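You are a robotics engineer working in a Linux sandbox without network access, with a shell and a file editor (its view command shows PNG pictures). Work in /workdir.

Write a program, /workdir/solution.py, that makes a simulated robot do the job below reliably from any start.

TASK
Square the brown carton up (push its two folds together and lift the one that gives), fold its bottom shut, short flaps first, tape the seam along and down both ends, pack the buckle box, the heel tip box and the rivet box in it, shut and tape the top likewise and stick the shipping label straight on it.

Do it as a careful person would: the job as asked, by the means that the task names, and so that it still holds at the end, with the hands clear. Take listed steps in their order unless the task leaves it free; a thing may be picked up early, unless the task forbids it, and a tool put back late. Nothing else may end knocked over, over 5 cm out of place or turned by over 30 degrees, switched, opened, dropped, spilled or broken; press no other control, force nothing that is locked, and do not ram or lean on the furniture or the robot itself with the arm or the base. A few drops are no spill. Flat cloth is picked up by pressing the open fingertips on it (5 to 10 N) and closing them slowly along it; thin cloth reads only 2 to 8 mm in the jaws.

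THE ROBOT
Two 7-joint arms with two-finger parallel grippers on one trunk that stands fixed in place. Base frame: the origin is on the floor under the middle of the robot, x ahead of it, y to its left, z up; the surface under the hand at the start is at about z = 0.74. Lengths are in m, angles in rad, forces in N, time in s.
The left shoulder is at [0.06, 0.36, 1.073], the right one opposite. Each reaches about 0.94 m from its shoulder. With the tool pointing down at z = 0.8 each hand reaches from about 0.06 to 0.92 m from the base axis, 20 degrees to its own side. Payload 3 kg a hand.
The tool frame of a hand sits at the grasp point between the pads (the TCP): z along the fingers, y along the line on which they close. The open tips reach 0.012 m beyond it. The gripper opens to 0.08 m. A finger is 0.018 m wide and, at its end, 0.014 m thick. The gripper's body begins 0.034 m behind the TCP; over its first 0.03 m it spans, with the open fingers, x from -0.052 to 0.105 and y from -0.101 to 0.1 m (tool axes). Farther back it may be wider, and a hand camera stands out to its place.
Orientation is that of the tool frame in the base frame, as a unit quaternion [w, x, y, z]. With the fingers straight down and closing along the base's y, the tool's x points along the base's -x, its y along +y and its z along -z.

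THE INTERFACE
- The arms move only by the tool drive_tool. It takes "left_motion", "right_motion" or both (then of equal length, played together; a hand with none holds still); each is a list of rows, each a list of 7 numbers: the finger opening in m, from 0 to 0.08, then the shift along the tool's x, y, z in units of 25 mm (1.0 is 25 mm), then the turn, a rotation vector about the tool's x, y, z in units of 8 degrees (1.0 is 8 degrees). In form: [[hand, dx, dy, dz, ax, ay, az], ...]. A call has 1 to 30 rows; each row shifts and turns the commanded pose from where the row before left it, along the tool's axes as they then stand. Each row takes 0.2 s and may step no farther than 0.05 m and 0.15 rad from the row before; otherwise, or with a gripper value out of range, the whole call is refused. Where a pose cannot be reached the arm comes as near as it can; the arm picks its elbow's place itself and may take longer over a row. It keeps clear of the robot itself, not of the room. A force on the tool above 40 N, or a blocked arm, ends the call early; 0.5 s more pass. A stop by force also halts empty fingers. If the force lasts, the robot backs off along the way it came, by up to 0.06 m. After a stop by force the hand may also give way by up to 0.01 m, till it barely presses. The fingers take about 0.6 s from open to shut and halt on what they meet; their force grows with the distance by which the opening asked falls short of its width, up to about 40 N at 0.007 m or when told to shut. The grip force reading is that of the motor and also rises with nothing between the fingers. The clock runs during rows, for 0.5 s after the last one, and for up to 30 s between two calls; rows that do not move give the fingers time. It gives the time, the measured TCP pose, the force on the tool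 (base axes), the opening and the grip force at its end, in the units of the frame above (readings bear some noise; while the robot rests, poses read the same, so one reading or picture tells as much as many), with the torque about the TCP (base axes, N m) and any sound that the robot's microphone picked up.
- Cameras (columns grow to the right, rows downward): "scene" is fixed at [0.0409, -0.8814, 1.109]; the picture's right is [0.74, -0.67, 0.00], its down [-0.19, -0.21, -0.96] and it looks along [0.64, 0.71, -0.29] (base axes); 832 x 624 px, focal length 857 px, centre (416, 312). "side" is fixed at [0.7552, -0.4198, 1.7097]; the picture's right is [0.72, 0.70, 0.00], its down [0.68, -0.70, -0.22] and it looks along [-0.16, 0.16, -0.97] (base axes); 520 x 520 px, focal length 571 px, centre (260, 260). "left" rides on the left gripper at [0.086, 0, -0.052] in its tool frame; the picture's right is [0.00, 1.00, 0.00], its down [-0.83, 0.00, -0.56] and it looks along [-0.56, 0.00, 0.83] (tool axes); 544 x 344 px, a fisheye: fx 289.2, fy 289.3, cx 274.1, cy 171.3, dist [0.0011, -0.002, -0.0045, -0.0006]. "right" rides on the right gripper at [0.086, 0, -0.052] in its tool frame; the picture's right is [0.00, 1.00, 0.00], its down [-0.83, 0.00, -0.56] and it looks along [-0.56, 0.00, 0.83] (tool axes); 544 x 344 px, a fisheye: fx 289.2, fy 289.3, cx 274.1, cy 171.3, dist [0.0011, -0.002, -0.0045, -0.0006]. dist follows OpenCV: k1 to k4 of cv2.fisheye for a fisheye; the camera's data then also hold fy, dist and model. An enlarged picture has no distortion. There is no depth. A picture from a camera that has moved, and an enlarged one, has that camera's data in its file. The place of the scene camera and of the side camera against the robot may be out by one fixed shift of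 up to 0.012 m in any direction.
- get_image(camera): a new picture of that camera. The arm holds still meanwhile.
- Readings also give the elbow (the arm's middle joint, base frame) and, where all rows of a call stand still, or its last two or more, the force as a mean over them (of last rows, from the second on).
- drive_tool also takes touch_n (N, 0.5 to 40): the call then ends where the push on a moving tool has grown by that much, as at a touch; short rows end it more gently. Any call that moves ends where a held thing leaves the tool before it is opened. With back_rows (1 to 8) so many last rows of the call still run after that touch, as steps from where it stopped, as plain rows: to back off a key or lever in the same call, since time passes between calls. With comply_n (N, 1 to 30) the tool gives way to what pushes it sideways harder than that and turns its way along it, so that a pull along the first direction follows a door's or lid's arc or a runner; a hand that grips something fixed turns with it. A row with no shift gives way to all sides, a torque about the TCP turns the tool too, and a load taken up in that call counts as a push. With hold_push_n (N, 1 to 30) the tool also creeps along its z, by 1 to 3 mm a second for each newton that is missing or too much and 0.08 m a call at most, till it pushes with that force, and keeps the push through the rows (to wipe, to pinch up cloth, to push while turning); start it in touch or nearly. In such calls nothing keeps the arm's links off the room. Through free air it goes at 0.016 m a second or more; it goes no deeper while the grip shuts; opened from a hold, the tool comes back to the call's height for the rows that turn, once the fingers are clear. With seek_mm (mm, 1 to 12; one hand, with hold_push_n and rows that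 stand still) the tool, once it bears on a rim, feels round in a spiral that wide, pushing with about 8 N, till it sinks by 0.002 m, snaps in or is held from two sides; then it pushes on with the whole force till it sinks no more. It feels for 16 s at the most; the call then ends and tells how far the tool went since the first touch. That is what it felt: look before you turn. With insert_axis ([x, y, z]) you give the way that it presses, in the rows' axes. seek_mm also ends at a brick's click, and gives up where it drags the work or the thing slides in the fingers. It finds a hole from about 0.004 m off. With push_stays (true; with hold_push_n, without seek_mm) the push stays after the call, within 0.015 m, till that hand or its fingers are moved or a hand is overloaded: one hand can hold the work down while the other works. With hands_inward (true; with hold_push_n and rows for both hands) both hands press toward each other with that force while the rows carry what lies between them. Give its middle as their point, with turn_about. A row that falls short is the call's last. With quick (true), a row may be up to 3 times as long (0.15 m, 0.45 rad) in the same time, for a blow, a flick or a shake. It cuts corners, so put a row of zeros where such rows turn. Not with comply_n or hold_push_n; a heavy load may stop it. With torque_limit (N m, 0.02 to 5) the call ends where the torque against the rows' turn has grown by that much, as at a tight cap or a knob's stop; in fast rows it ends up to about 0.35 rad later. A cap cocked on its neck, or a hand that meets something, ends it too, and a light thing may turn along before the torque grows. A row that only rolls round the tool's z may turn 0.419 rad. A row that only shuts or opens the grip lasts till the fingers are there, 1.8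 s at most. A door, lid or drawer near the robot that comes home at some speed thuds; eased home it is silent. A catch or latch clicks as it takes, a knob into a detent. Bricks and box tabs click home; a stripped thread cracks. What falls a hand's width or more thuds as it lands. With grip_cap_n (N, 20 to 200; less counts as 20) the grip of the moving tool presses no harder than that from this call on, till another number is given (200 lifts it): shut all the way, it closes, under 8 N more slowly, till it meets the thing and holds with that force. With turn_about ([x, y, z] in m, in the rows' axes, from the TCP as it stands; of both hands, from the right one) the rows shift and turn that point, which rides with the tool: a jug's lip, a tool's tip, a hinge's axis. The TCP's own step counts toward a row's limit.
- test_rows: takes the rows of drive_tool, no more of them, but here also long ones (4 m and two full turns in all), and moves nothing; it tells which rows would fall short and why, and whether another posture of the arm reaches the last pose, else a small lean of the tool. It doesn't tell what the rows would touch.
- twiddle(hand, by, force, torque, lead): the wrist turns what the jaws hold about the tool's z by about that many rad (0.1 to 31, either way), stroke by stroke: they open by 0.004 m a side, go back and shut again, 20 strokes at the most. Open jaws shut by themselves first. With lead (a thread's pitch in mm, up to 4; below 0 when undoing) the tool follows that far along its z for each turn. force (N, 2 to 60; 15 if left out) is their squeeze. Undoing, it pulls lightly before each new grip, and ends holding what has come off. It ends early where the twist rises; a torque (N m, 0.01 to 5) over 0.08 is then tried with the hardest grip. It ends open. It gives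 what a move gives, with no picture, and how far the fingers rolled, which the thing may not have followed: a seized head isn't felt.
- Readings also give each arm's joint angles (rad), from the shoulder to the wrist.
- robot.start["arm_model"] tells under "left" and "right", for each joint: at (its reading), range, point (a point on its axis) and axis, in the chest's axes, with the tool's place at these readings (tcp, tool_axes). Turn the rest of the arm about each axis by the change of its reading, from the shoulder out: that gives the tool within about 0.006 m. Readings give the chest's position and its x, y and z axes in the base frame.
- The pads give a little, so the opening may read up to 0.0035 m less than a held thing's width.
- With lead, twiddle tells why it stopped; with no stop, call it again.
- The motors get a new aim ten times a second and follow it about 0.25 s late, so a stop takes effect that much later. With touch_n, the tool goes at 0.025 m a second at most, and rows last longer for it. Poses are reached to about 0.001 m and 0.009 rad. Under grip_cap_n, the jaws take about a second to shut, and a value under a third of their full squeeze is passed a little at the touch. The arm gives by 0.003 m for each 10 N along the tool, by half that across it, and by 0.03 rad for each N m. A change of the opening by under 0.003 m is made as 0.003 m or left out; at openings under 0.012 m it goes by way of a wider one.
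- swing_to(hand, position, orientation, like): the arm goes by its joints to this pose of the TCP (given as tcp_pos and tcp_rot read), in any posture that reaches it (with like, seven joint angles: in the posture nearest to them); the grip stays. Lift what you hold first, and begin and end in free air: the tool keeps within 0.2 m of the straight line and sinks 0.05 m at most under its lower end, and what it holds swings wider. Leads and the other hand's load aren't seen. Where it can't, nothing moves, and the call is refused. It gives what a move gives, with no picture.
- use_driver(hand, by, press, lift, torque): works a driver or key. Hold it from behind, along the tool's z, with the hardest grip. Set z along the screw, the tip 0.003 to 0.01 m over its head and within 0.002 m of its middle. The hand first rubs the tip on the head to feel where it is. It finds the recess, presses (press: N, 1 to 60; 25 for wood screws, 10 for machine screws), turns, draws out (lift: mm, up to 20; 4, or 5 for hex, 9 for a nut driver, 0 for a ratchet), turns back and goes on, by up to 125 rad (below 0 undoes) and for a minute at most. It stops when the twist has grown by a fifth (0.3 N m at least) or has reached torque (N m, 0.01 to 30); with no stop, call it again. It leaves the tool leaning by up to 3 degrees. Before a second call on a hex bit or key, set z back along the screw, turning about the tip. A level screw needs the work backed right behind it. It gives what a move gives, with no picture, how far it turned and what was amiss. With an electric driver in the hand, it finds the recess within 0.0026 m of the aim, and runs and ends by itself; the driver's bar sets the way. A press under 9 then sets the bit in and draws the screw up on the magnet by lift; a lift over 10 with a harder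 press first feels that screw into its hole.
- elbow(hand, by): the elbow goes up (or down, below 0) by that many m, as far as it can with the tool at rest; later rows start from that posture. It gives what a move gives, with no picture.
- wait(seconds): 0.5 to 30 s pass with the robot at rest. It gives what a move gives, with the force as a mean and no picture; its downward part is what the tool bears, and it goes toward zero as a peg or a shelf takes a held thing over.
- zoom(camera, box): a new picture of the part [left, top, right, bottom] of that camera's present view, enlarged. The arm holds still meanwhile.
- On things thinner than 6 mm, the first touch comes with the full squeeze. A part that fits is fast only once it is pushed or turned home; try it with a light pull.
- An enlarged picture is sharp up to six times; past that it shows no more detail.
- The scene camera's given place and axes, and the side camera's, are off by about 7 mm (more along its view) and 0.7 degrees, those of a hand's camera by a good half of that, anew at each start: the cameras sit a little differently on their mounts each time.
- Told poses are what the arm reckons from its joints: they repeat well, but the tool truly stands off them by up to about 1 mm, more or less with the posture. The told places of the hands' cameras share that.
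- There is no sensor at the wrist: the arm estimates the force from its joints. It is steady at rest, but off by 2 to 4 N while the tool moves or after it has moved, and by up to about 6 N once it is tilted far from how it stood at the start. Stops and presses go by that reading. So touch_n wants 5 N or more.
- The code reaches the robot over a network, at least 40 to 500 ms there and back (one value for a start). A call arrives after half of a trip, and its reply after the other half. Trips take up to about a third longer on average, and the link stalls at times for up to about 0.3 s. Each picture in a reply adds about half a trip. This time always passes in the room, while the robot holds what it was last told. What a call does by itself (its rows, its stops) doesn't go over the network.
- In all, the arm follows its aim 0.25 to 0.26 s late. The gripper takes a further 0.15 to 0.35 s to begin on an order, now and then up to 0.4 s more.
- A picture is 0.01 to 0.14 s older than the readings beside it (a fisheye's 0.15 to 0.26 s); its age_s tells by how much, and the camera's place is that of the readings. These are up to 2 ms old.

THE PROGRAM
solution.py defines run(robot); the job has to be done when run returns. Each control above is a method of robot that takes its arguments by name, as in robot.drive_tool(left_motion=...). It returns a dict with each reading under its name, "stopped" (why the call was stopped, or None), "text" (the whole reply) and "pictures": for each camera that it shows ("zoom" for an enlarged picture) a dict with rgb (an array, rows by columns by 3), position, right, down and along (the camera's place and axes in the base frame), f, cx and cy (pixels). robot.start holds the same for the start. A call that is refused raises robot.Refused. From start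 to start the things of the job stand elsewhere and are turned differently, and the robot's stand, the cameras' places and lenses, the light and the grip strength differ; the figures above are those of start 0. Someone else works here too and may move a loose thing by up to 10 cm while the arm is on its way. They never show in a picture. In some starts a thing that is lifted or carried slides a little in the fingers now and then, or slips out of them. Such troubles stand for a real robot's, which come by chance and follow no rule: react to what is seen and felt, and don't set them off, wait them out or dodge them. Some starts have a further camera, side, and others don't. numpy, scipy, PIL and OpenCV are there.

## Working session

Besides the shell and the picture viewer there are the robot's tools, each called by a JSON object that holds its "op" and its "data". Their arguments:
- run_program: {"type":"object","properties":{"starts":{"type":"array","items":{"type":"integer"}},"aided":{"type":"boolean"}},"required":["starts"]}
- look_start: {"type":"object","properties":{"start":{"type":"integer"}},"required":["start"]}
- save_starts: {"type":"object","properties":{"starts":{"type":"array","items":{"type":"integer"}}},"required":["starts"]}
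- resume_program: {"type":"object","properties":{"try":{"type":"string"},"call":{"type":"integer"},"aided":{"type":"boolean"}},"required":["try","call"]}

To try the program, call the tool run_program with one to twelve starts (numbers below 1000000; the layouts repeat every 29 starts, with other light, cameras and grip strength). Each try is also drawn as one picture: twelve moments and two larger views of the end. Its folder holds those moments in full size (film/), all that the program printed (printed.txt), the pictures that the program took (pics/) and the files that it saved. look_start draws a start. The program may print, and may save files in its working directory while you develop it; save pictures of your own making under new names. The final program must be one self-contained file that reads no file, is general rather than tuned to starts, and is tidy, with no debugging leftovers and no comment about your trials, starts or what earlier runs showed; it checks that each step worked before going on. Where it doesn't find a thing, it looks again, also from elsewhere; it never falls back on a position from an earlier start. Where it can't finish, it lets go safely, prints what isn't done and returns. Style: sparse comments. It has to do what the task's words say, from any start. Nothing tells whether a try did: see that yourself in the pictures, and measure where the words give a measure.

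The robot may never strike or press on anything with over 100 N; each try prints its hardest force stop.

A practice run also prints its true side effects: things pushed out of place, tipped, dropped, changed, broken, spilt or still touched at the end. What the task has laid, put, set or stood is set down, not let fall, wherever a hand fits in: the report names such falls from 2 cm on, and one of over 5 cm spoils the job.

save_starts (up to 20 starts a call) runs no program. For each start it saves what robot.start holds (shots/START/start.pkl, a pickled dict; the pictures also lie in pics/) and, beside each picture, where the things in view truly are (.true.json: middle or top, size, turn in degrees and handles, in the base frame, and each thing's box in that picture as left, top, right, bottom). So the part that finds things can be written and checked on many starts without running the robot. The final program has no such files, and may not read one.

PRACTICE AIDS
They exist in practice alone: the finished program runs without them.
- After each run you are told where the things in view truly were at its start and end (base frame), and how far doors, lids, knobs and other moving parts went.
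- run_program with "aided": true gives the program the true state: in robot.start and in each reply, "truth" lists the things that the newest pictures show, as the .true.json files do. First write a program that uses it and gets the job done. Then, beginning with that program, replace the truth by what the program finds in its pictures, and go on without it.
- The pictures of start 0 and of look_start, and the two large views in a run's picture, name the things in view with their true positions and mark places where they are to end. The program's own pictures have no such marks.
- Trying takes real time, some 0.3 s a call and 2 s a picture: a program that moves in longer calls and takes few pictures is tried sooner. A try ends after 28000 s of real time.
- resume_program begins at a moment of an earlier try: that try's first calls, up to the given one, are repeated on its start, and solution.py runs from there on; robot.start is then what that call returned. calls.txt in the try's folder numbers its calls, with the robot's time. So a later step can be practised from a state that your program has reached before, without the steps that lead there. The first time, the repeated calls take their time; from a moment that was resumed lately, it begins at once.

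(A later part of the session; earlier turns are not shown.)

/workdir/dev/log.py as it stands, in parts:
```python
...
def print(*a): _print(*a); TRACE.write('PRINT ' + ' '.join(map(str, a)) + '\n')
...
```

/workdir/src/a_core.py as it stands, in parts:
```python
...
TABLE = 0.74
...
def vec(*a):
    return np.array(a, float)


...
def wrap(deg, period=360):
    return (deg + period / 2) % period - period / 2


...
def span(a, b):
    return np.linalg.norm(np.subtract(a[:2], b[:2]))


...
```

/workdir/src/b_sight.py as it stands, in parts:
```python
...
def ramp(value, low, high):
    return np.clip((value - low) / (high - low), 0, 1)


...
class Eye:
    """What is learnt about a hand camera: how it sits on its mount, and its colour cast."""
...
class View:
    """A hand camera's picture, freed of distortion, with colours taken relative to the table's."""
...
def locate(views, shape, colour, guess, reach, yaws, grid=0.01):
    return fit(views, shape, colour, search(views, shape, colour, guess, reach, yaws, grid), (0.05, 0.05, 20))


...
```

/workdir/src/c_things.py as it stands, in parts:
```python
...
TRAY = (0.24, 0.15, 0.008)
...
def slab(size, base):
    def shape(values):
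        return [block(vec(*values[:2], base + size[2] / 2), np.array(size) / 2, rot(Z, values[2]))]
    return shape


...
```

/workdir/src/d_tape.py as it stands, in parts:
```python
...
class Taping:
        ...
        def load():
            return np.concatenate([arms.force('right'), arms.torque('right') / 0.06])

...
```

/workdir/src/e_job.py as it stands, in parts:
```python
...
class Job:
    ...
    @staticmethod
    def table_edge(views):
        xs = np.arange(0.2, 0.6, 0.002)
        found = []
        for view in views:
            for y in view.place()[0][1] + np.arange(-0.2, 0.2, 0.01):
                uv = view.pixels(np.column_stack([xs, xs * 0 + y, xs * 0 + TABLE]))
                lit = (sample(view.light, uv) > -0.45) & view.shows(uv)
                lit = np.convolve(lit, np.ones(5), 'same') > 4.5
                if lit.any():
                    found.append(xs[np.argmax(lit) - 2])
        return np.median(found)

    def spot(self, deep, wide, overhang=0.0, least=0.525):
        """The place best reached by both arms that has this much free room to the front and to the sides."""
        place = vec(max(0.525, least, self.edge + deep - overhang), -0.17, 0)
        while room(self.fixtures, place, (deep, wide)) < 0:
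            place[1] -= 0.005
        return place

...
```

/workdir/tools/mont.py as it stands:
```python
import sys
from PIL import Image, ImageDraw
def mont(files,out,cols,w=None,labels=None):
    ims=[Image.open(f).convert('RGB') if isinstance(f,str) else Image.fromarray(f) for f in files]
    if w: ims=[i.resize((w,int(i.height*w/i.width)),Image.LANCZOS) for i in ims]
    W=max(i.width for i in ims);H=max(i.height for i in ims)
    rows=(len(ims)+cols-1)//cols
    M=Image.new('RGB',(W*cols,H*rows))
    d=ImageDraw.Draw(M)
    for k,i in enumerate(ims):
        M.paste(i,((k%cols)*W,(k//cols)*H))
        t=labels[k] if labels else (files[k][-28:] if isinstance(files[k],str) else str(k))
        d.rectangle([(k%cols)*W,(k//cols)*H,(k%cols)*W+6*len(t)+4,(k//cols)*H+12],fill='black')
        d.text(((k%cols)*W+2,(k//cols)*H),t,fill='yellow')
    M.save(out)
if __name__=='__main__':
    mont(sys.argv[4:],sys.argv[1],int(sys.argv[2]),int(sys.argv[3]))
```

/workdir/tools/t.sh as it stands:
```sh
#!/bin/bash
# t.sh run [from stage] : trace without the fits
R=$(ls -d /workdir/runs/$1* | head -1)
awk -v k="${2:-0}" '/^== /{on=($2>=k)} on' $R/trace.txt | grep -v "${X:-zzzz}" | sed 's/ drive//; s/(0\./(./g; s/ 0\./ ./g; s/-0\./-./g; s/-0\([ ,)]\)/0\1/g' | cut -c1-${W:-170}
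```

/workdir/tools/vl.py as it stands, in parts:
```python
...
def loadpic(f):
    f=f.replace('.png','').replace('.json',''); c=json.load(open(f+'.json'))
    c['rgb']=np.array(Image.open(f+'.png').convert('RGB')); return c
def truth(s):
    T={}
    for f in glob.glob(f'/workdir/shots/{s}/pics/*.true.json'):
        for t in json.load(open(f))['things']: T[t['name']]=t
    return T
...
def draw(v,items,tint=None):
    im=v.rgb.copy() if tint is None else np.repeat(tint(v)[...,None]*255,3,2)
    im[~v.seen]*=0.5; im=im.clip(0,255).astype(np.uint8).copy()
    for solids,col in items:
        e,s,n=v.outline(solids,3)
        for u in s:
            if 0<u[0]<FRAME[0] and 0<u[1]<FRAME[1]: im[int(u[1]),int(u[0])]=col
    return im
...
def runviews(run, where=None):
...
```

View /workdir/runs/071_start1/pics/269_left.png

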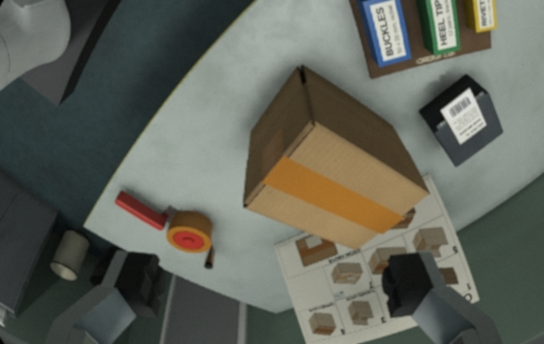

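```bash
cd /workdir; python3 - <<'EOF'
import pickle,numpy as np
T=pickle.load(open('/workdir/runs/071_start1/things.pkl','rb'))
last=None
for n,w,th,h in T:
    if n<=118 and n>=95: print(n,w,{k[:6]:(np.round(v[0],3).tolist(),v[1]) for k,v in th.items() if k in('order board','buckle box','rivet box')})
EOF
W=170 tools/t.sh 071_start1 3 | awk '$1>=96 && $1<=117 || /^   fit/' | head -30
```

```text
95 find_carton:1300 {'buckle': ([0.49, 0.003, 0.766], 157.0), 'rivet ': ([0.558, 0.161, 0.764], 157.0)}
96 find_carton:1300 {'buckle': ([0.49, 0.003, 0.766], 157.0), 'rivet ': ([0.558, 0.161, 0.764], 157.0)}
97 find_carton:1300 {'buckle': ([0.49, 0.003, 0.766], 157.0), 'rivet ': ([0.558, 0.161, 0.764], 157.0)}
98 fold_long_flaps:1354 {'buckle': ([0.49, 0.003, 0.766], 157.0), 'rivet ': ([0.558, 0.161, 0.764], 157.0)}
99 fold_long_flaps:1356 {'buckle': ([0.49, 0.003, 0.766], 157.0), 'rivet ': ([0.558, 0.161, 0.764], 157.0)}
100 fold_long_flaps:1357 {'buckle': ([0.49, 0.003, 0.766], 157.0), 'rivet ': ([0.558, 0.161, 0.764], 157.0)}
101 fold_long_flaps:1358 {'buckle': ([0.49, 0.003, 0.766], 157.0), 'rivet ': ([0.558, 0.161, 0.764], 157.0)}
102 fold_long_flaps:1358 {'buckle': ([0.49, 0.003, 0.766], 157.0), 'rivet ': ([0.558, 0.161, 0.764], 157.0)}
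103 fold_long_flaps:1360 {'buckle': ([0.49, 0.003, 0.766], 157.0), 'rivet ': ([0.558, 0.161, 0.764], 157.0)}
104 fold_long_flaps:1361 {'buckle': ([0.49, 0.003, 0.766], 157.0), 'rivet ': ([0.558, 0.161, 0.764], 157.0)}
105 fold_long_flaps:1362 {'buckle': ([0.49, 0.003, 0.766], 157.0), 'rivet ': ([0.558, 0.161, 0.764], 157.0)}
106 fold_long_flaps:1364 {'buckle': ([0.49, 0.003, 0.766], 157.0), 'rivet ': ([0.558, 0.161, 0.764], 157.0)}
107 fold_long_flaps:1364 {'buckle': ([0.49, 0.003, 0.766], 157.0), 'rivet ': ([0.558, 0.161, 0.764], 157.0)}
108 fold_long_flaps:1367 {'buckle': ([0.49, 0.003, 0.766], 157.0), 'rivet ': ([0.558, 0.161, 0.764], 157.0)}
109 fold_long_flaps:1368 {'buckle': ([0.49, 0.003, 0.766], 157.0), 'rivet ': ([0.558, 0.161, 0.764], 157.0)}
110 fold_long_flaps:1369 {'buckle': ([0.49, 0.003, 0.766], 157.0), 'rivet ': ([0.558, 0.161, 0.764], 157.0)}
111 fold_long_flaps:1370 {'buckle': ([0.49, 0.003, 0.766], 157.0), 'rivet ': ([0.558, 0.161, 0.764], 157.0)}
112 fold_long_flaps:1371 {'buckle': ([0.49, 0.003, 0.766], 157.0), 'rivet ': ([0.558, 0.161, 0.764], 157.0)}
113 fold_long_flaps:1372 {'buckle': ([0.49, 0.003, 0.766], 157.0), 'rivet ': ([0.558, 0.161, 0.764], 157.0)}
114 find_carton:1300 {'buckle': ([0.49, 0.003, 0.766], 157.0), 'rivet ': ([0.558, 0.161, 0.764], 157.0)}
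115 find_carton:1300 {'buckle': ([0.49, 0.003, 0.766], 157.0), 'rivet ': ([0.558, 0.161, 0.764], 157.0)}
116 find_carton:1300 {'buckle': ([0.49, 0.003, 0.766], 157.0), 'rivet ': ([0.558, 0.161, 0.764], 157.0), 'order ': ([0.533, 0.077, 0.744], 67.0)}
117 find_carton:1300 {'buckle': ([0.49, 0.003, 0.766], 157.0), 'rivet ': ([0.558, 0.161, 0.764], 157.0), 'order ': ([0.533, 0.077, 0.744], 67.0)}
118 find_carton:1300 {'buckle': ([0.49, 0.003, 0.766], 157.0), 'rivet ': ([0.558, 0.161, 0.764], 157.0), 'order ': ([0.533, 0.077, 0.744], 67.0)}
   fit fit_carton (.5167 -.1916) (89.7 78.5 .2 3.2 -1.8 -1.9) m0.86
   fit fit_carton (.5151 -.1969) (89.9 89.3 .8 64.4 -1.4 68.3) m0.90
   fit fit_carton (.5796 -.1740) (11.3 91.0 -.6 64.2 -1.2 64.0) m0.91
98 195s fold_long_flaps:1354 L(.431 -.125 .967) F(1 -1 -2) w30.9 R(.587 -.214 1.049) F(-1 -1 -2) w79.8 C(.596 -.248 .864) y11 t90 w91 B:66,67,-1,-1 T:0,,1,-0
99 198s fold_long_flaps:1356 R(.587 -.213 .920) F(-2 -2 4) w79.6 C(.596 -.248 .864) y11 t90 w91 B:92,92,-1,-1 T:0,1,1,
100 199s fold_long_flaps:1357 L(.471 -.117 .967) F(0 -2 -1) w30.9 C(.596 -.248 .864) y11 t90 w91 B:92,92,-1,-1 T:0,1,1,
101 200s fold_long_flaps:1358 L(.471 -.117 .967) F(0 -1 0) w3.2 C(.596 -.248 .864) y11 t90 w91 B:92,92,-1,0 T:0,1,1,
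102 201s fold_long_flaps:1358 L(.471 -.117 .967) F(0 -1 0) w3.2 C(.596 -.248 .864) y11 t90 w91 B:92,92,-1,0 T:0,1,1,
103 204s fold_long_flaps:1360 L(.477 -.152 .955) F(2 0 -1) w3.2 C(.596 -.249 .864) y11 t90 w91 B:93,92,-1,39 T:0,1,1,
104 205s fold_long_flaps:1361 R(.587 -.214 1.049) F(1 -1 -1) w79.8 C(.596 -.249 .864) y11 t90 w91 B:87,85,-1,39 T:0,,0,-0
105 207s fold_long_flaps:1362 L(.480 -.167 .934) F(0 -1 1) w3.2 C(.595 -.248 .864) y12 t90 w91 B:88,88,-1,67 T:0,,0,-0
106 214s fold_long_flaps:1364 R(.588 -.220 .957) F(-5 -5 4) w39.9 C(.596 -.244 .864) y12 t90 w90 B:88,88,45,68 T:0,,0,-0
107 217s fold_long_flaps:1364 R(.586 -.207 .932) F(-3 -7 5) w39.9 C(.596 -.244 .864) y12 t90 w90 B:89,90,86,68 T:0,1,0,
108 221s fold_long_flaps:1367 wait L(.480 -.165 .933) F(-1 3 -1) w3.2 R(.586 -.206 .931) F(-3 -6 4) w39.8 C(.596 -.244 .864) y12 t90 w90 B:89,90,86,68 T:0,1,0,
109 223s fold_long_flaps:1368 R(.590 -.227 .963) F(-3 -1 -2) w39.8 C(.596 -.247 .864) y12 t90 w91 B:88,88,48,67 T:0,,1,-0
110 225s fold_long_flaps:1369 R(.619 -.373 1.063) F(-3 -1 -1) w39.8 C(.596 -.247 .864) y12 t90 w91 B:88,88,48,67 T:0,,1,-0
111 228s fold_long_flaps:1370 L(.477 -.152 .954) F(2 -2 -1) w25.4 C(.593 -.249 .864) y12 t90 w90 B:86,87,46,39 T:0,,1,0
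112 230s fold_long_flaps:1371 L(.472 -.180 .986) F(1 0 -2) w25.4 C(.593 -.249 .864) y12 t90 w90 B:86,87,46,39 T:0,,1,0
113 231s fold_long_flaps:1372 L(.473 -.179 1.085) F(2 -1 -2) w25.4 C(.593 -.249 .864) y12 t90 w90 B:86,87,46,39 T:0,,1,0
114 237s find_carton:1300 L(.533 -.042 1.118) F(1 -1 -1) w80.0 R(.531 -.307 1.117) F(0 0 0) w79.8 C(.593 -.249 .864) y12 t90 w90 B:86,87,46,39 T:0,,1,0
   fit fit_carton (.5775 -.1742) (11.8 89.8 46.5 82.5 38.9 83.9) m0.91
117 239s find_carton:1300 L(.531 -.043 1.118) F(1 -1 0) w80.0 R(.529 -.306 1.118) F(-2 0 -1) w79.8 C(.593 -.249 .864) y12 t90 w90 B:86,87,46,39 T:0,,1,0
   fit fit_carton (.5773 -.1743) (11.8 89.9 46.4 82.0 38.7 83.7) m0.91
   fit find (.5305 -.6189) (-1.0) m0.82
   fit pick (.5321 -.6192) (-1.2) m0.95
   fit fit_carton (.5787 -.1822) (12.4 89.9 53.1 82.7 79.2 82.5) m0.89
   fit find (.5289 -.5818) (-1.9) m0.73
   fit pick (.5309 -.5820) (-2.0) m0.94
   fit fit_carton (.5800 -.1823) (12.9 90.0 84.3 82.3 83.8 82.3) m0.88
   fit fit_carton (.5801 -.1823) (12.9 90.0 84.3 82.5 84.3 82.4) m0.88
```

```bash
cd /workdir; python3 - <<'EOF'
import pickle,numpy as np
T=pickle.load(open('/workdir/runs/071_start1/things.pkl','rb'))
last=None
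for n,w,th,h in T:
    for k in ('buckle box','heel tip box','rivet box'):
        if k in th and k=='buckle box':
            c=np.array(th[k][0])
            if last is None or np.linalg.norm(c-last)>0.002: print(n,w,k,c,th[k][1]); last=c
    if n>100: break
EOF
W=170 tools/t.sh 071_start1 1 | awk '$1>=6 && $1<=64 || /^   fit/' | head -44
```

```text
1 survey:893 buckle box [ 0.441 -0.003  0.766] 143.0
92 turn_carton:1319 buckle box [0.49  0.003 0.766] 157.0
7 9s find_tube:1030 L(.440 -.181 1.047) F(0 -1 -1) w80.0 R(.440 -.415 1.046) F(0 -1 1) w80.0 C(.535 -.223 .742) y-100 t0 w2 B:0,,0,0 T:0,,0,0
   fit find_tube (.5212 -.2959) (-99.5 2.0) m0.99
10 12s find:948 R(.458 -.561 1.001) F(-1 -2 1) w80.0 C(.535 -.223 .742) y-100 t0 w2 B:0,,0,0 T:0,,0,0
   fit find (.5288 -.5784) (-1.9) m0.73
12 14s pick:960 R(.481 -.594 .898) F(-1 -1 0) w80.0 C(.535 -.223 .742) y-100 t0 w2 B:0,0,0,0 T:,0,,0
   fit pick (.5299 -.5784) (-2.0) m0.95
14 16s pick:965 R(.482 -.594 .798) F(-1 -1 0) w60.1 C(.535 -.223 .742) y-100 t0 w2 B:0,0,0,0 T:,0,,0
15 17s pick:966 R(.482 -.594 .769) F(0 -1 0) w60.1 C(.535 -.223 .742) y-100 t0 w2 B:0,0,0,0 T:,0,,0
16 19s pick:966 R(.482 -.594 .768) F(0 -2 1) w22.0 C(.535 -.223 .742) y-100 t0 w2 B:0,0,0,0 T:,0,,0
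17 20s pick:966 R(.482 -.594 .768) F(0 -2 1) w22.0 C(.535 -.223 .742) y-100 t0 w2 B:0,0,0,0 T:,0,,0
18 21s pick:969 R(.482 -.594 .798) F(0 0 -4) w22.0 C(.535 -.223 .742) y-100 t0 w2 B:0,0,0,0 T:,0,,0
19 23s put_gun:982 R(.482 -.634 .789) F(0 -2 -5) w22.0 T0.30 G44 C(.535 -.223 .742) y-100 t0 w2 B:0,0,0,0 T:,0,,0
20 25s put_gun:983 R(.483 -.634 .770) F(-1 -1 -4) w22.0 T0.05 G44 C(.535 -.223 .742) y-100 t0 w2 B:0,0,0,0 T:,0,,0
21 26s put_gun:984 R(.483 -.634 .768) F(-1 0 0) w60.1 T0.08 G0 C(.535 -.223 .742) y-100 t0 w2 B:0,0,0,0 T:,0,,0
22 28s rise:885 R(.483 -.633 .980) F(1 -1 0) w60.1 C(.535 -.223 .742) y-100 t0 w2 B:0,0,0,0 T:0,0,,
23 31s find_tube:1030 L(.439 -.179 1.048) F(1 -1 -1) w80.0 R(.439 -.412 1.047) F(-1 -1 1) w80.0 C(.535 -.223 .742) y-100 t0 w2 B:0,0,0,0 T:0,0,,0
   fit find_tube (.5211 -.2963) (-99.6 1.9) m0.99
26 34s drag_flat:1068 L(.470 .080 1.080) F(0 -1 0) w80.0 R(.521 -.296 .950) F(0 -2 0) w80.0 C(.535 -.223 .742) y-100 t0 w2 B:0,,0,0 T:0,,0,0
27 37s drag_flat:1069 R(.521 -.296 .764) F(-5 0 13) w80.0 C(.535 -.223 .742) y-100 t0 w2 B:0,,0,0 T:0,,0,0
28 42s drag_flat:1070 R(.525 -.269 .780) F(1 -1 0) w80.0 C(.531 -.196 .742) y-92 t0 w2 B:0,,0,0 T:0,,0,0
29 43s rise:885 R(.525 -.269 .959) F(1 -1 0) w80.0 C(.531 -.196 .742) y-92 t0 w2 B:0,,0,0 T:0,,0,0
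30 45s find_tube:1030 L(.443 -.153 1.048) F(1 -2 -1) w80.0 R(.443 -.387 1.047) F(-1 -1 0) w80.0 C(.531 -.196 .742) y-92 t0 w2 B:0,,0,0 T:0,,0,0
   fit find_tube (.5277 -.2705) (-91.8 2.1) m1.00
33 48s calibrate_eyes:1092 L(.423 -.141 .987) F(0 0 0) w80.0 R(.423 -.400 .986) F(0 -1 -1) w80.0 C(.531 -.196 .742) y-92 t0 w2 B:0,,0,0 T:0,,0,0
36 52s calibrate_eyes:1092 L(.576 -.156 .986) F(1 0 0) w80.0 R(.576 -.385 .986) F(0 -1 1) w80.0 C(.531 -.196 .742) y-92 t0 w2 B:0,,0,0 T:0,,0,0
39 53s raise_elbow:235 elbow L(.576 -.156 .987) F(0 -1 -1) w80.0 C(.531 -.196 .742) y-92 t0 w2 B:0,,0,0 T:0,,0,0
40 55s calibrate_eyes:1092 L(.487 -.159 .987) F(0 0 -1) w80.0 R(.488 -.382 .987) F(0 0 0) w80.0 C(.531 -.196 .742) y-92 t0 w2 B:0,,0,0 T:0,,0,0
43 64s open_tube:1114 L(.535 -.074 .754) F(0 0 0) w40.0 R(.522 -.470 .756) F(-3 -1 0) w40.0 C(.531 -.196 .742) y-92 t0 w2 B:0,,0,0 T:0,,0,0
44 70s open_tube:1122 L(.536 -.089 .753) F(1 15 0) w40.0 R(.522 -.460 .806) F(-2 -16 4) w40.0 C(.533 -.204 .742) y-92 t0 w21 B:0,,0,0 T:0,,0,0
45 76s open_tube:1128 L(.533 -.177 .759) F(2 9 -2) w40.0 R(.524 -.436 .901) F(-3 -4 11) w40.0 C(.528 -.296 .748) y-92 t3 w84 B:0,,0,0 T:0,,0,0
46 76s bear:226 L(.532 -.178 .759) F(2 6 -2) w40.0 R(.524 -.437 .901) F(-3 -5 15) w40.0 C(.528 -.296 .748) y-92 t4 w84 B:0,,0,0 T:0,,0,0
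47 79s overfold:1143 L(.535 -.080 .959) F(2 0 0) w40.0 R(.525 -.415 .903) F(-4 -2 15) w40.0 C(.528 -.296 .742) y-92 t0 w89 B:0,,0,0 T:0,,0,0
48 82s overfold:1145 R(.527 -.312 .863) F(-2 -2 2) w40.0 C(.526 -.301 .742) y-92 t0 w134 B:0,,0,0 T:0,,0,0
49 91s overfold:1146 wait L(.535 -.080 .959) F(1 0 0) w40.0 R(.527 -.312 .863) F(-2 -2 2) w40.0 C(.526 -.301 .742) y-92 t0 w134 B:0,,0,0 T:0,,0,0
50 96s overfold:1147 R(.522 -.454 .903) F(-1 -2 0) w40.0 C(.526 -.295 .742) y-92 t0 w90 B:0,,0,0 T:0,,0,0
51 97s overfold:1148 R(.521 -.483 .953) F(-2 -1 -1) w40.0 C(.526 -.295 .742) y-92 t0 w90 B:0,,,0 T:0,,0,0
52 102s find_tube:1030 L(.446 -.181 1.046) F(1 -2 0) w80.0 R(.446 -.414 1.048) F(0 -2 -1) w80.0 C(.526 -.295 .742) y-92 t0 w90 B:0,,0,0 T:0,,0,0
   fit find_tube (.5264 -.2961) (-92.1 90.0) m0.84
55 104s find_tube:1030 L(.444 -.179 1.046) F(2 -2 -1) w80.0 R(.444 -.413 1.048) F(-1 -1 0) w80.0 C(.526 -.295 .742) y-92 t0 w90 B:0,0,0,0 T:0,0,,0
   fit find_tube (.5266 -.2960) (-92.0 89.8) m0.84
58 107s push_tube:1186 L(.470 .078 1.080) F(1 -1 0) w80.0 R(.521 -.440 .987) F(0 0 0) w60.1 C(.526 -.295 .742) y-92 t0 w90 B:,0,0,0 T:,0,0,0
59 110s push_tube:1187 R(.525 -.309 .886) F(0 -2 0) w60.1 C(.530 -.196 .742) y-92 t0 w92 B:,0,0,0 T:0,0,0,0
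60 111s push_tube:1188 R(.525 -.329 .886) F(-2 -1 0) w60.1 C(.530 -.196 .742) y-92 t0 w91 B:,0,0,0 T:0,0,0,0
61 112s rise:885 R(.525 -.330 .962) F(-1 -2 0) w60.1 C(.530 -.196 .742) y-92 t0 w90 B:,0,0,0 T:0,0,0,0
```

```bash
cd /workdir; python3 - <<'EOF'
import pickle,numpy as np
T=pickle.load(open('/workdir/runs/071_start1/things.pkl','rb'))
for n,w,th,h in T:
    if 60<=n<=94: print(n,w,{k[:6]:(np.round(v[0],3).tolist(),v[1]) for k,v in th.items() if k in('order board','buckle box')}, np.round(h['left'][0],3) if 'left' in h else '')
EOF
W=170 tools/t.sh 071_start1 2 | awk '$1>=62 && $1<=93' | head -44
```

```text
60 push_tube:1188 {'buckle': ([0.441, -0.003, 0.766], 143.0)} [0.47  0.079 1.08 ]
61 rise:885 {'buckle': ([0.441, -0.003, 0.766], 143.0)} [0.471 0.078 1.08 ]
62 find_tube:1030 {'buckle': ([0.441, -0.003, 0.766], 143.0)} [ 0.448 -0.074  1.047]
63 find_tube:1030 {'buckle': ([0.441, -0.003, 0.766], 143.0)} 
64 find_tube:1030 {'buckle': ([0.441, -0.003, 0.766], 143.0)} 
65 upend:1195 {'buckle': ([0.441, -0.003, 0.766], 143.0), 'order ': ([0.5, 0.058, 0.744], 53.0)} [ 0.389 -0.041  1.026]
66 upend:1196 {'buckle': ([0.441, -0.003, 0.766], 143.0)} [ 0.429 -0.192  0.896]
67 upend:1197 {'buckle': ([0.441, -0.003, 0.766], 143.0)} [ 0.429 -0.192  0.895]
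68 upend:1197 {'buckle': ([0.441, -0.003, 0.766], 143.0)} [ 0.429 -0.192  0.895]
69 upend:1200 {'buckle': ([0.441, -0.003, 0.766], 143.0)} [ 0.494 -0.1    1.055]
70 upend:1200 {'buckle': ([0.441, -0.003, 0.766], 143.0)} [ 0.448 -0.172  0.976]
71 upend:1204 {'buckle': ([0.441, -0.003, 0.766], 143.0)} [ 0.448 -0.173  0.97 ]
72 upend:1205 {'buckle': ([0.441, -0.003, 0.766], 143.0)} [ 0.448 -0.173  0.97 ]
73 rise:885 {'buckle': ([0.441, -0.003, 0.766], 143.0)} [ 0.448 -0.172  1.019]
74 posture:1233 {'buckle': ([0.441, -0.003, 0.766], 143.0)} [ 0.469 -0.014  1.124]
75 posture:1233 {'buckle': ([0.441, -0.003, 0.766], 143.0)} 
76 posture:1233 {'buckle': ([0.441, -0.003, 0.766], 143.0)} 
77 find_carton:1300 {'buckle': ([0.441, -0.003, 0.766], 143.0)} [ 0.47  -0.059  1.118]
78 find_carton:1300 {'buckle': ([0.441, -0.003, 0.766], 143.0)} 
79 find_carton:1300 {'buckle': ([0.441, -0.003, 0.766], 143.0)} 
80 fold_short_flaps:1336 {'buckle': ([0.441, -0.003, 0.766], 143.0)} [ 0.492 -0.049  0.964]
81 fold_short_flaps:1337 {'buckle': ([0.441, -0.003, 0.766], 143.0)} [ 0.493 -0.128  0.912]
82 fold_short_flaps:1339 {'buckle': ([0.441, -0.003, 0.766], 143.0)} [ 0.493 -0.128  0.912]
83 fold_short_flaps:1340 {'buckle': ([0.441, -0.003, 0.766], 143.0)} [ 0.493 -0.116  0.955]
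84 fold_short_flaps:1341 {'buckle': ([0.441, -0.003, 0.766], 143.0), 'order ': ([0.5, 0.058, 0.744], 53.0)} [ 0.493 -0.017  1.036]
85 find_carton:1300 {'buckle': ([0.441, -0.003, 0.766], 143.0)} [ 0.47  -0.059  1.117]
86 find_carton:1300 {'buckle': ([0.441, -0.003, 0.766], 143.0)} 
87 find_carton:1300 {'buckle': ([0.441, -0.003, 0.766], 143.0)} 
88 turn_carton:1312 {'buckle': ([0.441, -0.003, 0.766], 143.0)} [0.471 0.132 1.08 ]
89 turn_carton:1313 {'buckle': ([0.441, -0.003, 0.766], 143.0)} [0.471 0.132 1.081]
90 turn_carton:1314 {'buckle': ([0.441, -0.003, 0.766], 143.0)} [0.471 0.132 1.081]
91 turn_carton:1314 {'buckle': ([0.441, -0.003, 0.766], 143.0)} [0.471 0.132 1.081]
92 turn_carton:1319 {'buckle': ([0.49, 0.003, 0.766], 157.0)} [0.471 0.132 1.081]
93 turn_carton:1321 {'buckle': ([0.49, 0.003, 0.766], 157.0)} [0.471 0.132 1.081]
94 rise:885 {'buckle': ([0.49, 0.003, 0.766], 157.0)} [0.471 0.132 1.08 ]
62 115s find_tube:1030 L(.448 -.074 1.047) F(0 -2 0) w80.0 R(.448 -.307 1.048) F(0 0 1) w80.0 C(.530 -.196 .742) y-92 t0 w90 B:0,0,0,0 T:0,0,,0
65 120s upend:1195 L(.389 -.041 1.026) F(3 -1 -1) w40.0 R(.470 -.596 1.081) F(0 -1 0) w80.0 C(.530 -.196 .742) y-92 t0 w90 B:0,0,0,0 T:0,,,0
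66 124s upend:1196 L(.429 -.192 .895) F(1 -1 -2) w40.0 C(.530 -.196 .742) y-92 t0 w90 B:0,0,0,0 T:0,0,,0
67 127s upend:1197 L(.429 -.192 .895) F(1 -1 -2) w3.4 C(.530 -.195 .742) y-92 t0 w90 B:0,0,0,0 T:0,0,,0
68 128s upend:1197 L(.429 -.192 .895) F(0 -1 -2) w3.4 C(.530 -.195 .742) y-92 t0 w90 B:0,0,0,0 T:0,0,,0
69 134s upend:1200 L(.494 -.100 1.055) F(0 0 -1) w3.4 C(.520 -.249 .948) y22 t88 w79 B:0,0,0,-2 T:0,0,,0
70 138s upend:1200 L(.448 -.172 .976) F(-1 -1 -2) w3.4 C(.597 -.204 .870) y90 t88 w79 B:0,0,0,-2 T:0,0,,0
71 139s upend:1204 L(.448 -.173 .970) F(0 0 -1) w3.4 C(.597 -.204 .865) y90 t88 w78 B:0,0,0,-2 T:0,1,,0 STOP row 4 (left hand): the force on the tool changed by as much a
72 140s upend:1205 L(.448 -.173 .970) F(0 0 0) w30.4 C(.592 -.206 .866) y90 t90 w78 B:0,0,0,-1 T:0,1,,0
73 141s rise:885 L(.448 -.172 1.019) F(1 -1 -1) w30.4 C(.592 -.206 .866) y90 t90 w78 B:0,0,0,-1 T:0,1,,0
74 144s posture:1233 L(.469 -.013 1.124) F(0 -1 -1) w80.0 R(.468 -.326 1.123) F(-1 -2 0) w80.0 C(.592 -.206 .866) y90 t90 w78 B:0,0,0,-1 T:0,1,,0
77 146s find_carton:1300 L(.469 -.059 1.118) F(0 0 0) w80.0 R(.469 -.323 1.117) F(-2 0 -1) w80.0 C(.592 -.206 .866) y90 t90 w78 B:0,0,0,-1 T:0,1,,0
80 150s fold_short_flaps:1336 L(.492 -.049 .964) F(1 1 0) w0.0 R(.491 -.334 .963) F(-4 -1 -1) w0.0 C(.592 -.206 .866) y90 t90 w78 B:0,0,0,-1 T:0,1,,0
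81 156s fold_short_flaps:1337 L(.493 -.128 .912) F(1 2 5) w0.0 R(.492 -.255 .910) F(-4 -3 3) w0.0 C(.592 -.197 .864) y90 t90 w89 B:111,113,0,-1 T:0,1,,1
82 165s fold_short_flaps:1339 wait L(.493 -.128 .912) F(1 2 5) w0.0 R(.491 -.254 .910) F(-3 -3 2) w0.0 C(.592 -.197 .864) y90 t90 w89 B:111,113,0,-1 T:0,1,,1
83 168s fold_short_flaps:1340 L(.493 -.116 .955) F(1 0 -1) w0.0 R(.491 -.266 .954) F(-3 -1 -2) w0.0 C(.592 -.197 .864) y90 t90 w89 B:66,67,0,-1 T:0,1,,1
84 169s fold_short_flaps:1341 L(.493 -.017 1.036) F(1 0 0) w0.0 R(.490 -.366 1.035) F(-4 -2 -1) w0.0 C(.592 -.197 .864) y90 t90 w89 B:66,67,0,-1 T:0,1,,
85 172s find_carton:1300 L(.470 -.059 1.117) F(1 0 -1) w80.0 R(.469 -.323 1.117) F(-1 -1 0) w79.6 C(.592 -.197 .864) y90 t90 w89 B:66,67,0,-1 T:0,1,,1
88 175s turn_carton:1312 L(.471 .132 1.080) F(1 0 0) w80.0 R(.591 -.199 1.055) F(-1 0 -1) w30.3 C(.592 -.197 .864) y90 t90 w89 B:66,67,0,-1 T:0,1,1,
89 178s turn_carton:1313 R(.591 -.197 .964) F(-1 -1 0) w30.3 C(.592 -.197 .864) y90 t90 w89 B:66,67,0,-1 T:0,1,1,
90 179s turn_carton:1314 R(.591 -.197 .964) F(-1 -1 0) w3.2 C(.592 -.197 .864) y90 t90 w89 B:66,67,0,-1 T:0,1,1,
91 180s turn_carton:1314 R(.591 -.197 .964) F(-1 -1 0) w3.2 C(.592 -.197 .864) y90 t90 w89 B:66,67,0,-1 T:0,1,1,
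92 184s turn_carton:1319 R(.594 -.245 .967) F(-1 -2 -1) w3.2 C(.595 -.246 .867) y11 t91 w91 B:66,67,-1,-1 T:0,1,1,
93 185s turn_carton:1321 R(.594 -.245 .967) F(-1 -2 0) w30.3 C(.596 -.248 .864) y11 t90 w91 B:66,67,-1,-1 T:0,1,1,
```

```bash
cd /workdir; for d in runs/071_start1 runs/075_start{17,18,19,20,22,23,25,26,27,28}; do echo $d $(grep 'fit survey' $d/trace.txt | sed -n 1,2p | cut -c14-) $(python3 - <<EOF
import pickle,numpy as np
T=pickle.load(open('$d/things.pkl','rb'))
for name in ('order board','label feeder'):
  for n,w,th,h in T:
    if name in th: print('|',np.round(th[name][0][:2],3),th[name][1]); break
EOF
); done
```

```text
runs/071_start1 (0.5338 0.1010) (52.8) m0.54 (0.7244 0.0304) (1.4) m0.73 | [0.5 0.058] 53.0 | [0.716 0.032] -88.0
runs/075_start17 (0.6100 0.1665) (77.9) m0.77 (0.8173 0.0786) (2.7) m0.69 | [0.614 0.169] -102.0 | [0.811 0.081] -87.0
runs/075_start18 (0.5086 0.1225) (71.3) m0.74 (0.7381 0.0556) (-3.8) m0.73 | [0.508 0.121] 71.0 | [0.726 0.056] -94.0
runs/075_start19 (0.6289 0.1454) (73.3) m0.89 (0.8330 0.0499) (4.5) m0.77 | [0.627 0.143] 73.0 | [0.834 0.048] -85.0
runs/075_start20 (0.5394 0.0694) (139.7) m0.84 (0.7790 -0.1185) (-14.9) m0.74 | [0.538 0.07 ] 140.0
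runs/075_start22 (0.6189 0.0627) (101.7) m0.84 (0.8473 0.0585) (9.0) m0.70 | [0.618 0.063] 102.0 | [0.847 0.059] -80.0
runs/075_start23 (0.5518 -0.0004) (21.9) m0.56 (0.7237 -0.0158) (0.7) m0.72 | [ 0.5 -0.016] -158.0 | [ 0.723 -0.01 ] -89.0
runs/075_start25 (0.5328 0.1085) (6.9) m0.88 (0.7581 0.0829) (12.6) m0.76 | [0.535 0.11 ] 7.0 | [0.763 0.085] -77.0
runs/075_start26 (0.5904 0.0242) (41.0) m0.93 (0.8139 -0.0651) (-0.1) m0.74 | [0.591 0.027] 42.0 | [ 0.82 -0.06] -90.0
runs/075_start27 (0.6025 0.0233) (108.9) m0.85 (0.8139 0.0120) (-24.9) m0.77 | [0.606 0.028] 109.0 | [0.82 0.016] -115.0
runs/075_start28 (0.5449 0.1599) (128.6) m0.92 (0.7590 -0.0141) (6.7) m0.74 | [0.549 0.156] 129.0 | [ 0.764 -0.017] -83.0
```

```bash
cd /workdir; cat tools/vl.py; ls shots | tr '\n' ' '; ls -d runs/*_start* | wc -l
```

```text
# exec this: final-style sources + helpers for offline vision tests
import glob,json,pickle,sys,os,time
from PIL import Image
for f in sorted(glob.glob('/workdir/src/[a-c]_*.py')): exec(open(f).read())
np.set_printoptions(precision=4, suppress=True, linewidth=200)
sys.path.insert(0,'/workdir/tools')
from mont import mont
def loadpic(f):
    f=f.replace('.png','').replace('.json',''); c=json.load(open(f+'.json'))
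    c['rgb']=np.array(Image.open(f+'.png').convert('RGB')); return c
def truth(s):
    T={}
    for f in glob.glob(f'/workdir/shots/{s}/pics/*.true.json'):
        for t in json.load(open(f))['things']: T[t['name']]=t
    return T
def loadlog(d):
    L=pickle.load(open(d+'/log.pkl','rb'))
    for e in L: e['cam']['rgb']=np.array(Image.open(d+'/'+e['file']).convert('RGB'))
    return L
def draw(v,items,tint=None):
    im=v.rgb.copy() if tint is None else np.repeat(tint(v)[...,None]*255,3,2)
    im[~v.seen]*=0.5; im=im.clip(0,255).astype(np.uint8).copy()
    for solids,col in items:
        e,s,n=v.outline(solids,3)
        for u in s:
            if 0<u[0]<FRAME[0] and 0<u[1]<FRAME[1]: im[int(u[1]),int(u[0])]=col
    return im
def flat_truth(T):
    c=T['brown carton']; return vec(*(np.array(c['centre'])+heading(c['yaw'])*0.075)[:2],c['yaw'])
def runviews(run, where=None):
    d=sorted(glob.glob('/workdir/runs/'+run+'*'))[0]
    L=pickle.load(open(d+'/log.pkl','rb')); P=[f for f in sorted(glob.glob(d+'/pics/*.png')) if '/000_' not in f]
    out=[]; P=P[len(P)-len(L):]
    for e,f in zip(L,P):
        if where and not e['where'].startswith(where): continue
        eye=Eye(); eye.mount=e['mount']; eye.cast=e['cast']
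        out.append((e,View(loadpic(f),eye,e['w'])))
    return out
0 1 10 11 12 13 14 15 16 17 18 19 2 20 21 22 23 24 25 26 27 28 29 3 30 31 4 5 6 7 8 9 123
```

```bash
cd /workdir; cat > /tmp/t1.py <<'EOF'
exec(open('/workdir/tools/vl.py').read())
ims=[]
for run in ('071_start1/','075_start23'):
    vs=[v for e,v in runviews(run.rstrip('/') ,'survey')] if run!='071_start1/' else None
    if vs is None:
        import glob
        d='/workdir/runs/071_start1'
        L=pickle.load(open(d+'/log.pkl','rb')); P=[f for f in sorted(glob.glob(d+'/pics/*.png')) if '/000_' not in f]; P=P[len(P)-len(L):]
        vs=[]
        for e,f in list(zip(L,P))[:4]:
            eye=Eye(); eye.mount=e['mount']; eye.cast=e['cast']; vs.append(View(loadpic(f),eye,e['w']))
    val={'071_start1/':(0.5338,0.101,52.8),'075_start23':(0.5518,-0.0004,21.9)}[run]
    v=vs[2]
    ims+=[draw(v,[(slab(TRAY,TABLE)(vec(*val)),(255,0,0))])[60:460,150:700],draw(v,[(slab(TRAY,TABLE)(vec(*val)),(255,0,0))],tray_colour)[60:460,150:700]]
mont(ims,'/workdir/v/a.png',2)
EOF
python3 /tmp/t1.py
```

```text
(no output)
```

View /workdir/v/a.png

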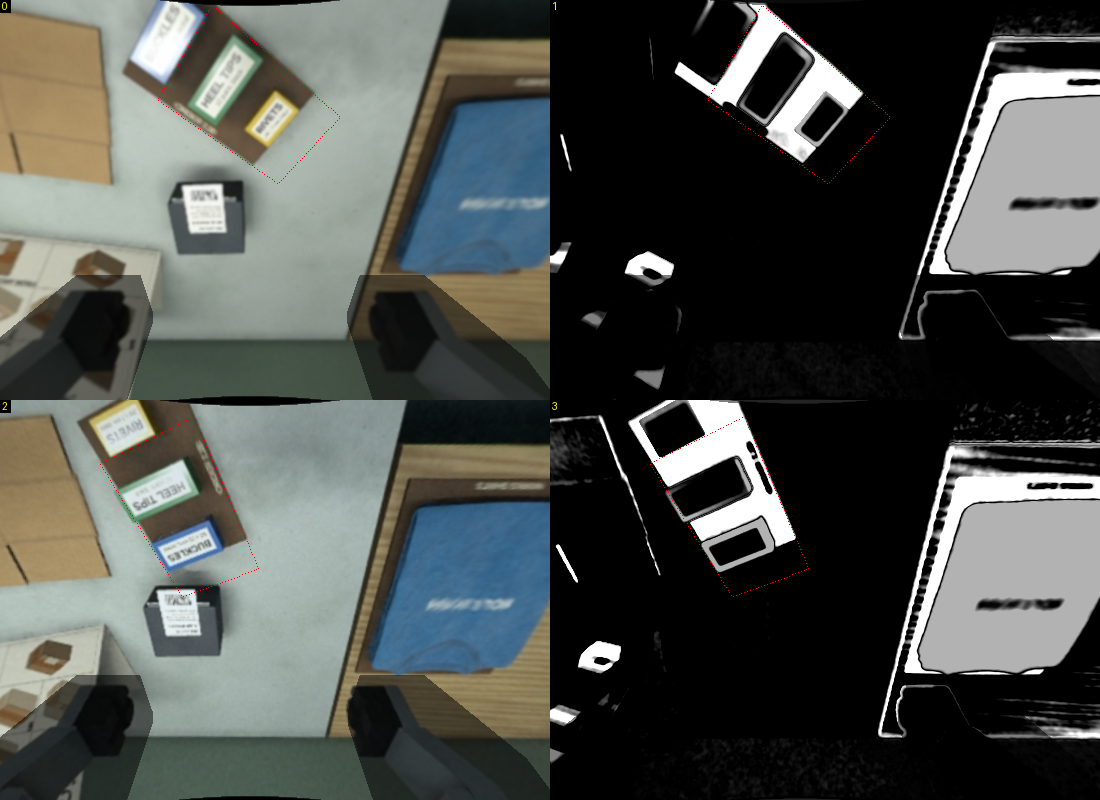

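```bash
cd /workdir; cat >> tools/vl.py <<'EOF'
def dirviews(d, where):
    L=pickle.load(open(d+'/log.pkl','rb')); P=[f for f in sorted(glob.glob(d+'/pics/*.png')) if '/000_' not in f]; P=P[len(P)-len(L):]
    out=[]
    for e,f in zip(L,P):
        if e['where'].startswith(where):
            eye=Eye(); eye.mount=e['mount']; eye.cast=e['cast']; out.append((e,View(loadpic(f),eye,e['w'])))
    return out
EOF
cat > /tmp/t1.py <<'EOF'
exec(open('/workdir/tools/vl.py').read())
from multiprocessing import Pool
old=tray_colour
def c1(v): return np.maximum(old(v),0.7*ramp(v.light,0.05,0.2))
def c2(v): return cv2.morphologyEx(old(v).astype(np.float32),cv2.MORPH_CLOSE,cv2.getStructuringElement(cv2.MORPH_ELLIPSE,(45,45)))
D={}
for d in sorted(glob.glob('/workdir/runs/0[5-7]*_start*')):
    if os.path.exists(d+'/trace.txt') and 'fit survey' in open(d+'/trace.txt').read(): D[int(d.split('start')[1])]=d
def one(s):
    d=D[s]; vs=[v for e,v in dirviews(d,'survey')][:4]
    T=truth(s%29).get('order board')
    if T is None:
        for n,w,th,h in pickle.load(open(d+'/things.pkl','rb')):
            if 'order board' in th: T=dict(centre=th['order board'][0],yaw=th['order board'][1]); break
    import re
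    edge=np.median([0.38]); 
    exec(open('/tmp/te.py').read(),globals())
    edge=table_edge(vs[:2]); mid=vec(edge+0.2,0.1,0); o=f'{s:3d} e{edge:.2f}'
    for c in (old,c1,c2):
        f=locate(vs[::2],slab(TRAY,TABLE),c,mid,0.24,range(0,180,10))
        o+=f'  {1000*span(f.values,T["centre"]):3.0f} {wrap(f.values[2]-T["yaw"],180):3.0f} m{f.match:.2f}' if T else f' ? m{f.match:.2f}'
    return o
src=open('/workdir/src/e_job.py').read(); i=src.index('    def table_edge'); j=src.index('    def spot')
import textwrap; open('/tmp/te.py','w').write(textwrap.dedent(src[i:j]))
with Pool(6) as p: print('\n'.join(p.map(one,sorted(D))))
EOF
nproc; time python3 /tmp/t1.py
```

```text
2
  0 e0.34    3   0 m0.81    3   0 m0.88    3   0 m0.91
  1 e0.35   55  -1 m0.54    2  -0 m0.85    3  -0 m0.76
  2 e0.39    5   0 m0.79    4   0 m0.82    4   0 m0.79
  3 e0.39    4   0 m0.78    4   0 m0.84    4   0 m0.76
  4 e0.30    2  -1 m0.80    2  -1 m0.80    2  -1 m0.81
  5 e0.39    6  -0 m0.91    6  -0 m0.92    6  -0 m0.93
  6 e0.39    4   0 m0.81    4   0 m0.85    4   0 m0.89
  7 e0.34    5  -0 m0.79    5  -0 m0.84    5  -0 m0.87
  8 e0.30    4  -0 m0.90    4  -0 m0.97    4  -0 m0.97
  9 e0.49   10  -1 m0.90   10  -1 m0.90   10  -1 m0.94
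 10 e0.34    3   0 m0.87    3   0 m0.86    3   0 m0.88
 11 e0.44    3  -0 m0.82    3  -0 m0.82    2  -0 m0.84
 12 e0.40    4  -0 m0.76    4  -0 m0.82    4  -0 m0.69
 13 e0.34    8   0 m0.77    7   0 m0.88    7   0 m0.85
 14 e0.45    8   1 m0.83    8   1 m0.89    8   1 m0.85
 15 e0.35    1  -0 m0.80    1  -0 m0.84    0  -0 m0.85
 16 e0.34    9   0 m0.84    9   0 m0.91    9   0 m0.95
 17 e0.44    2  -0 m0.77    2  -0 m0.81    2  -0 m0.81
 18 e0.35    6   0 m0.74    6   0 m0.71    6   0 m0.70
 19 e0.44    6   0 m0.91    6   0 m0.91    6   0 m0.94
 20 e0.40    3  -0 m0.84    3  -0 m0.84    3  -0 m0.84
 21 e0.44    1   0 m0.80    1   0 m0.87    1   0 m0.83
 22 e0.44    2   0 m0.90    2   0 m0.90    2   0 m0.89
 23 e0.34    3   0 m0.90    3   0 m0.94    3   0 m0.76
 24 e0.45    3  -1 m0.85    3  -1 m0.90    3  -1 m0.87
 25 e0.39    8   0 m0.85    8   0 m0.89    8   0 m0.88
 26 e0.45    2  -1 m0.91    2  -1 m0.91    2  -1 m0.98
 27 e0.44    8   0 m0.84    8   0 m0.88    8   0 m0.84
 28 e0.39    9  -0 m0.85    8  -1 m0.86    7  -1 m0.84
real	0m32.061s
user	1m1.244s
sys	0m0.654s
```

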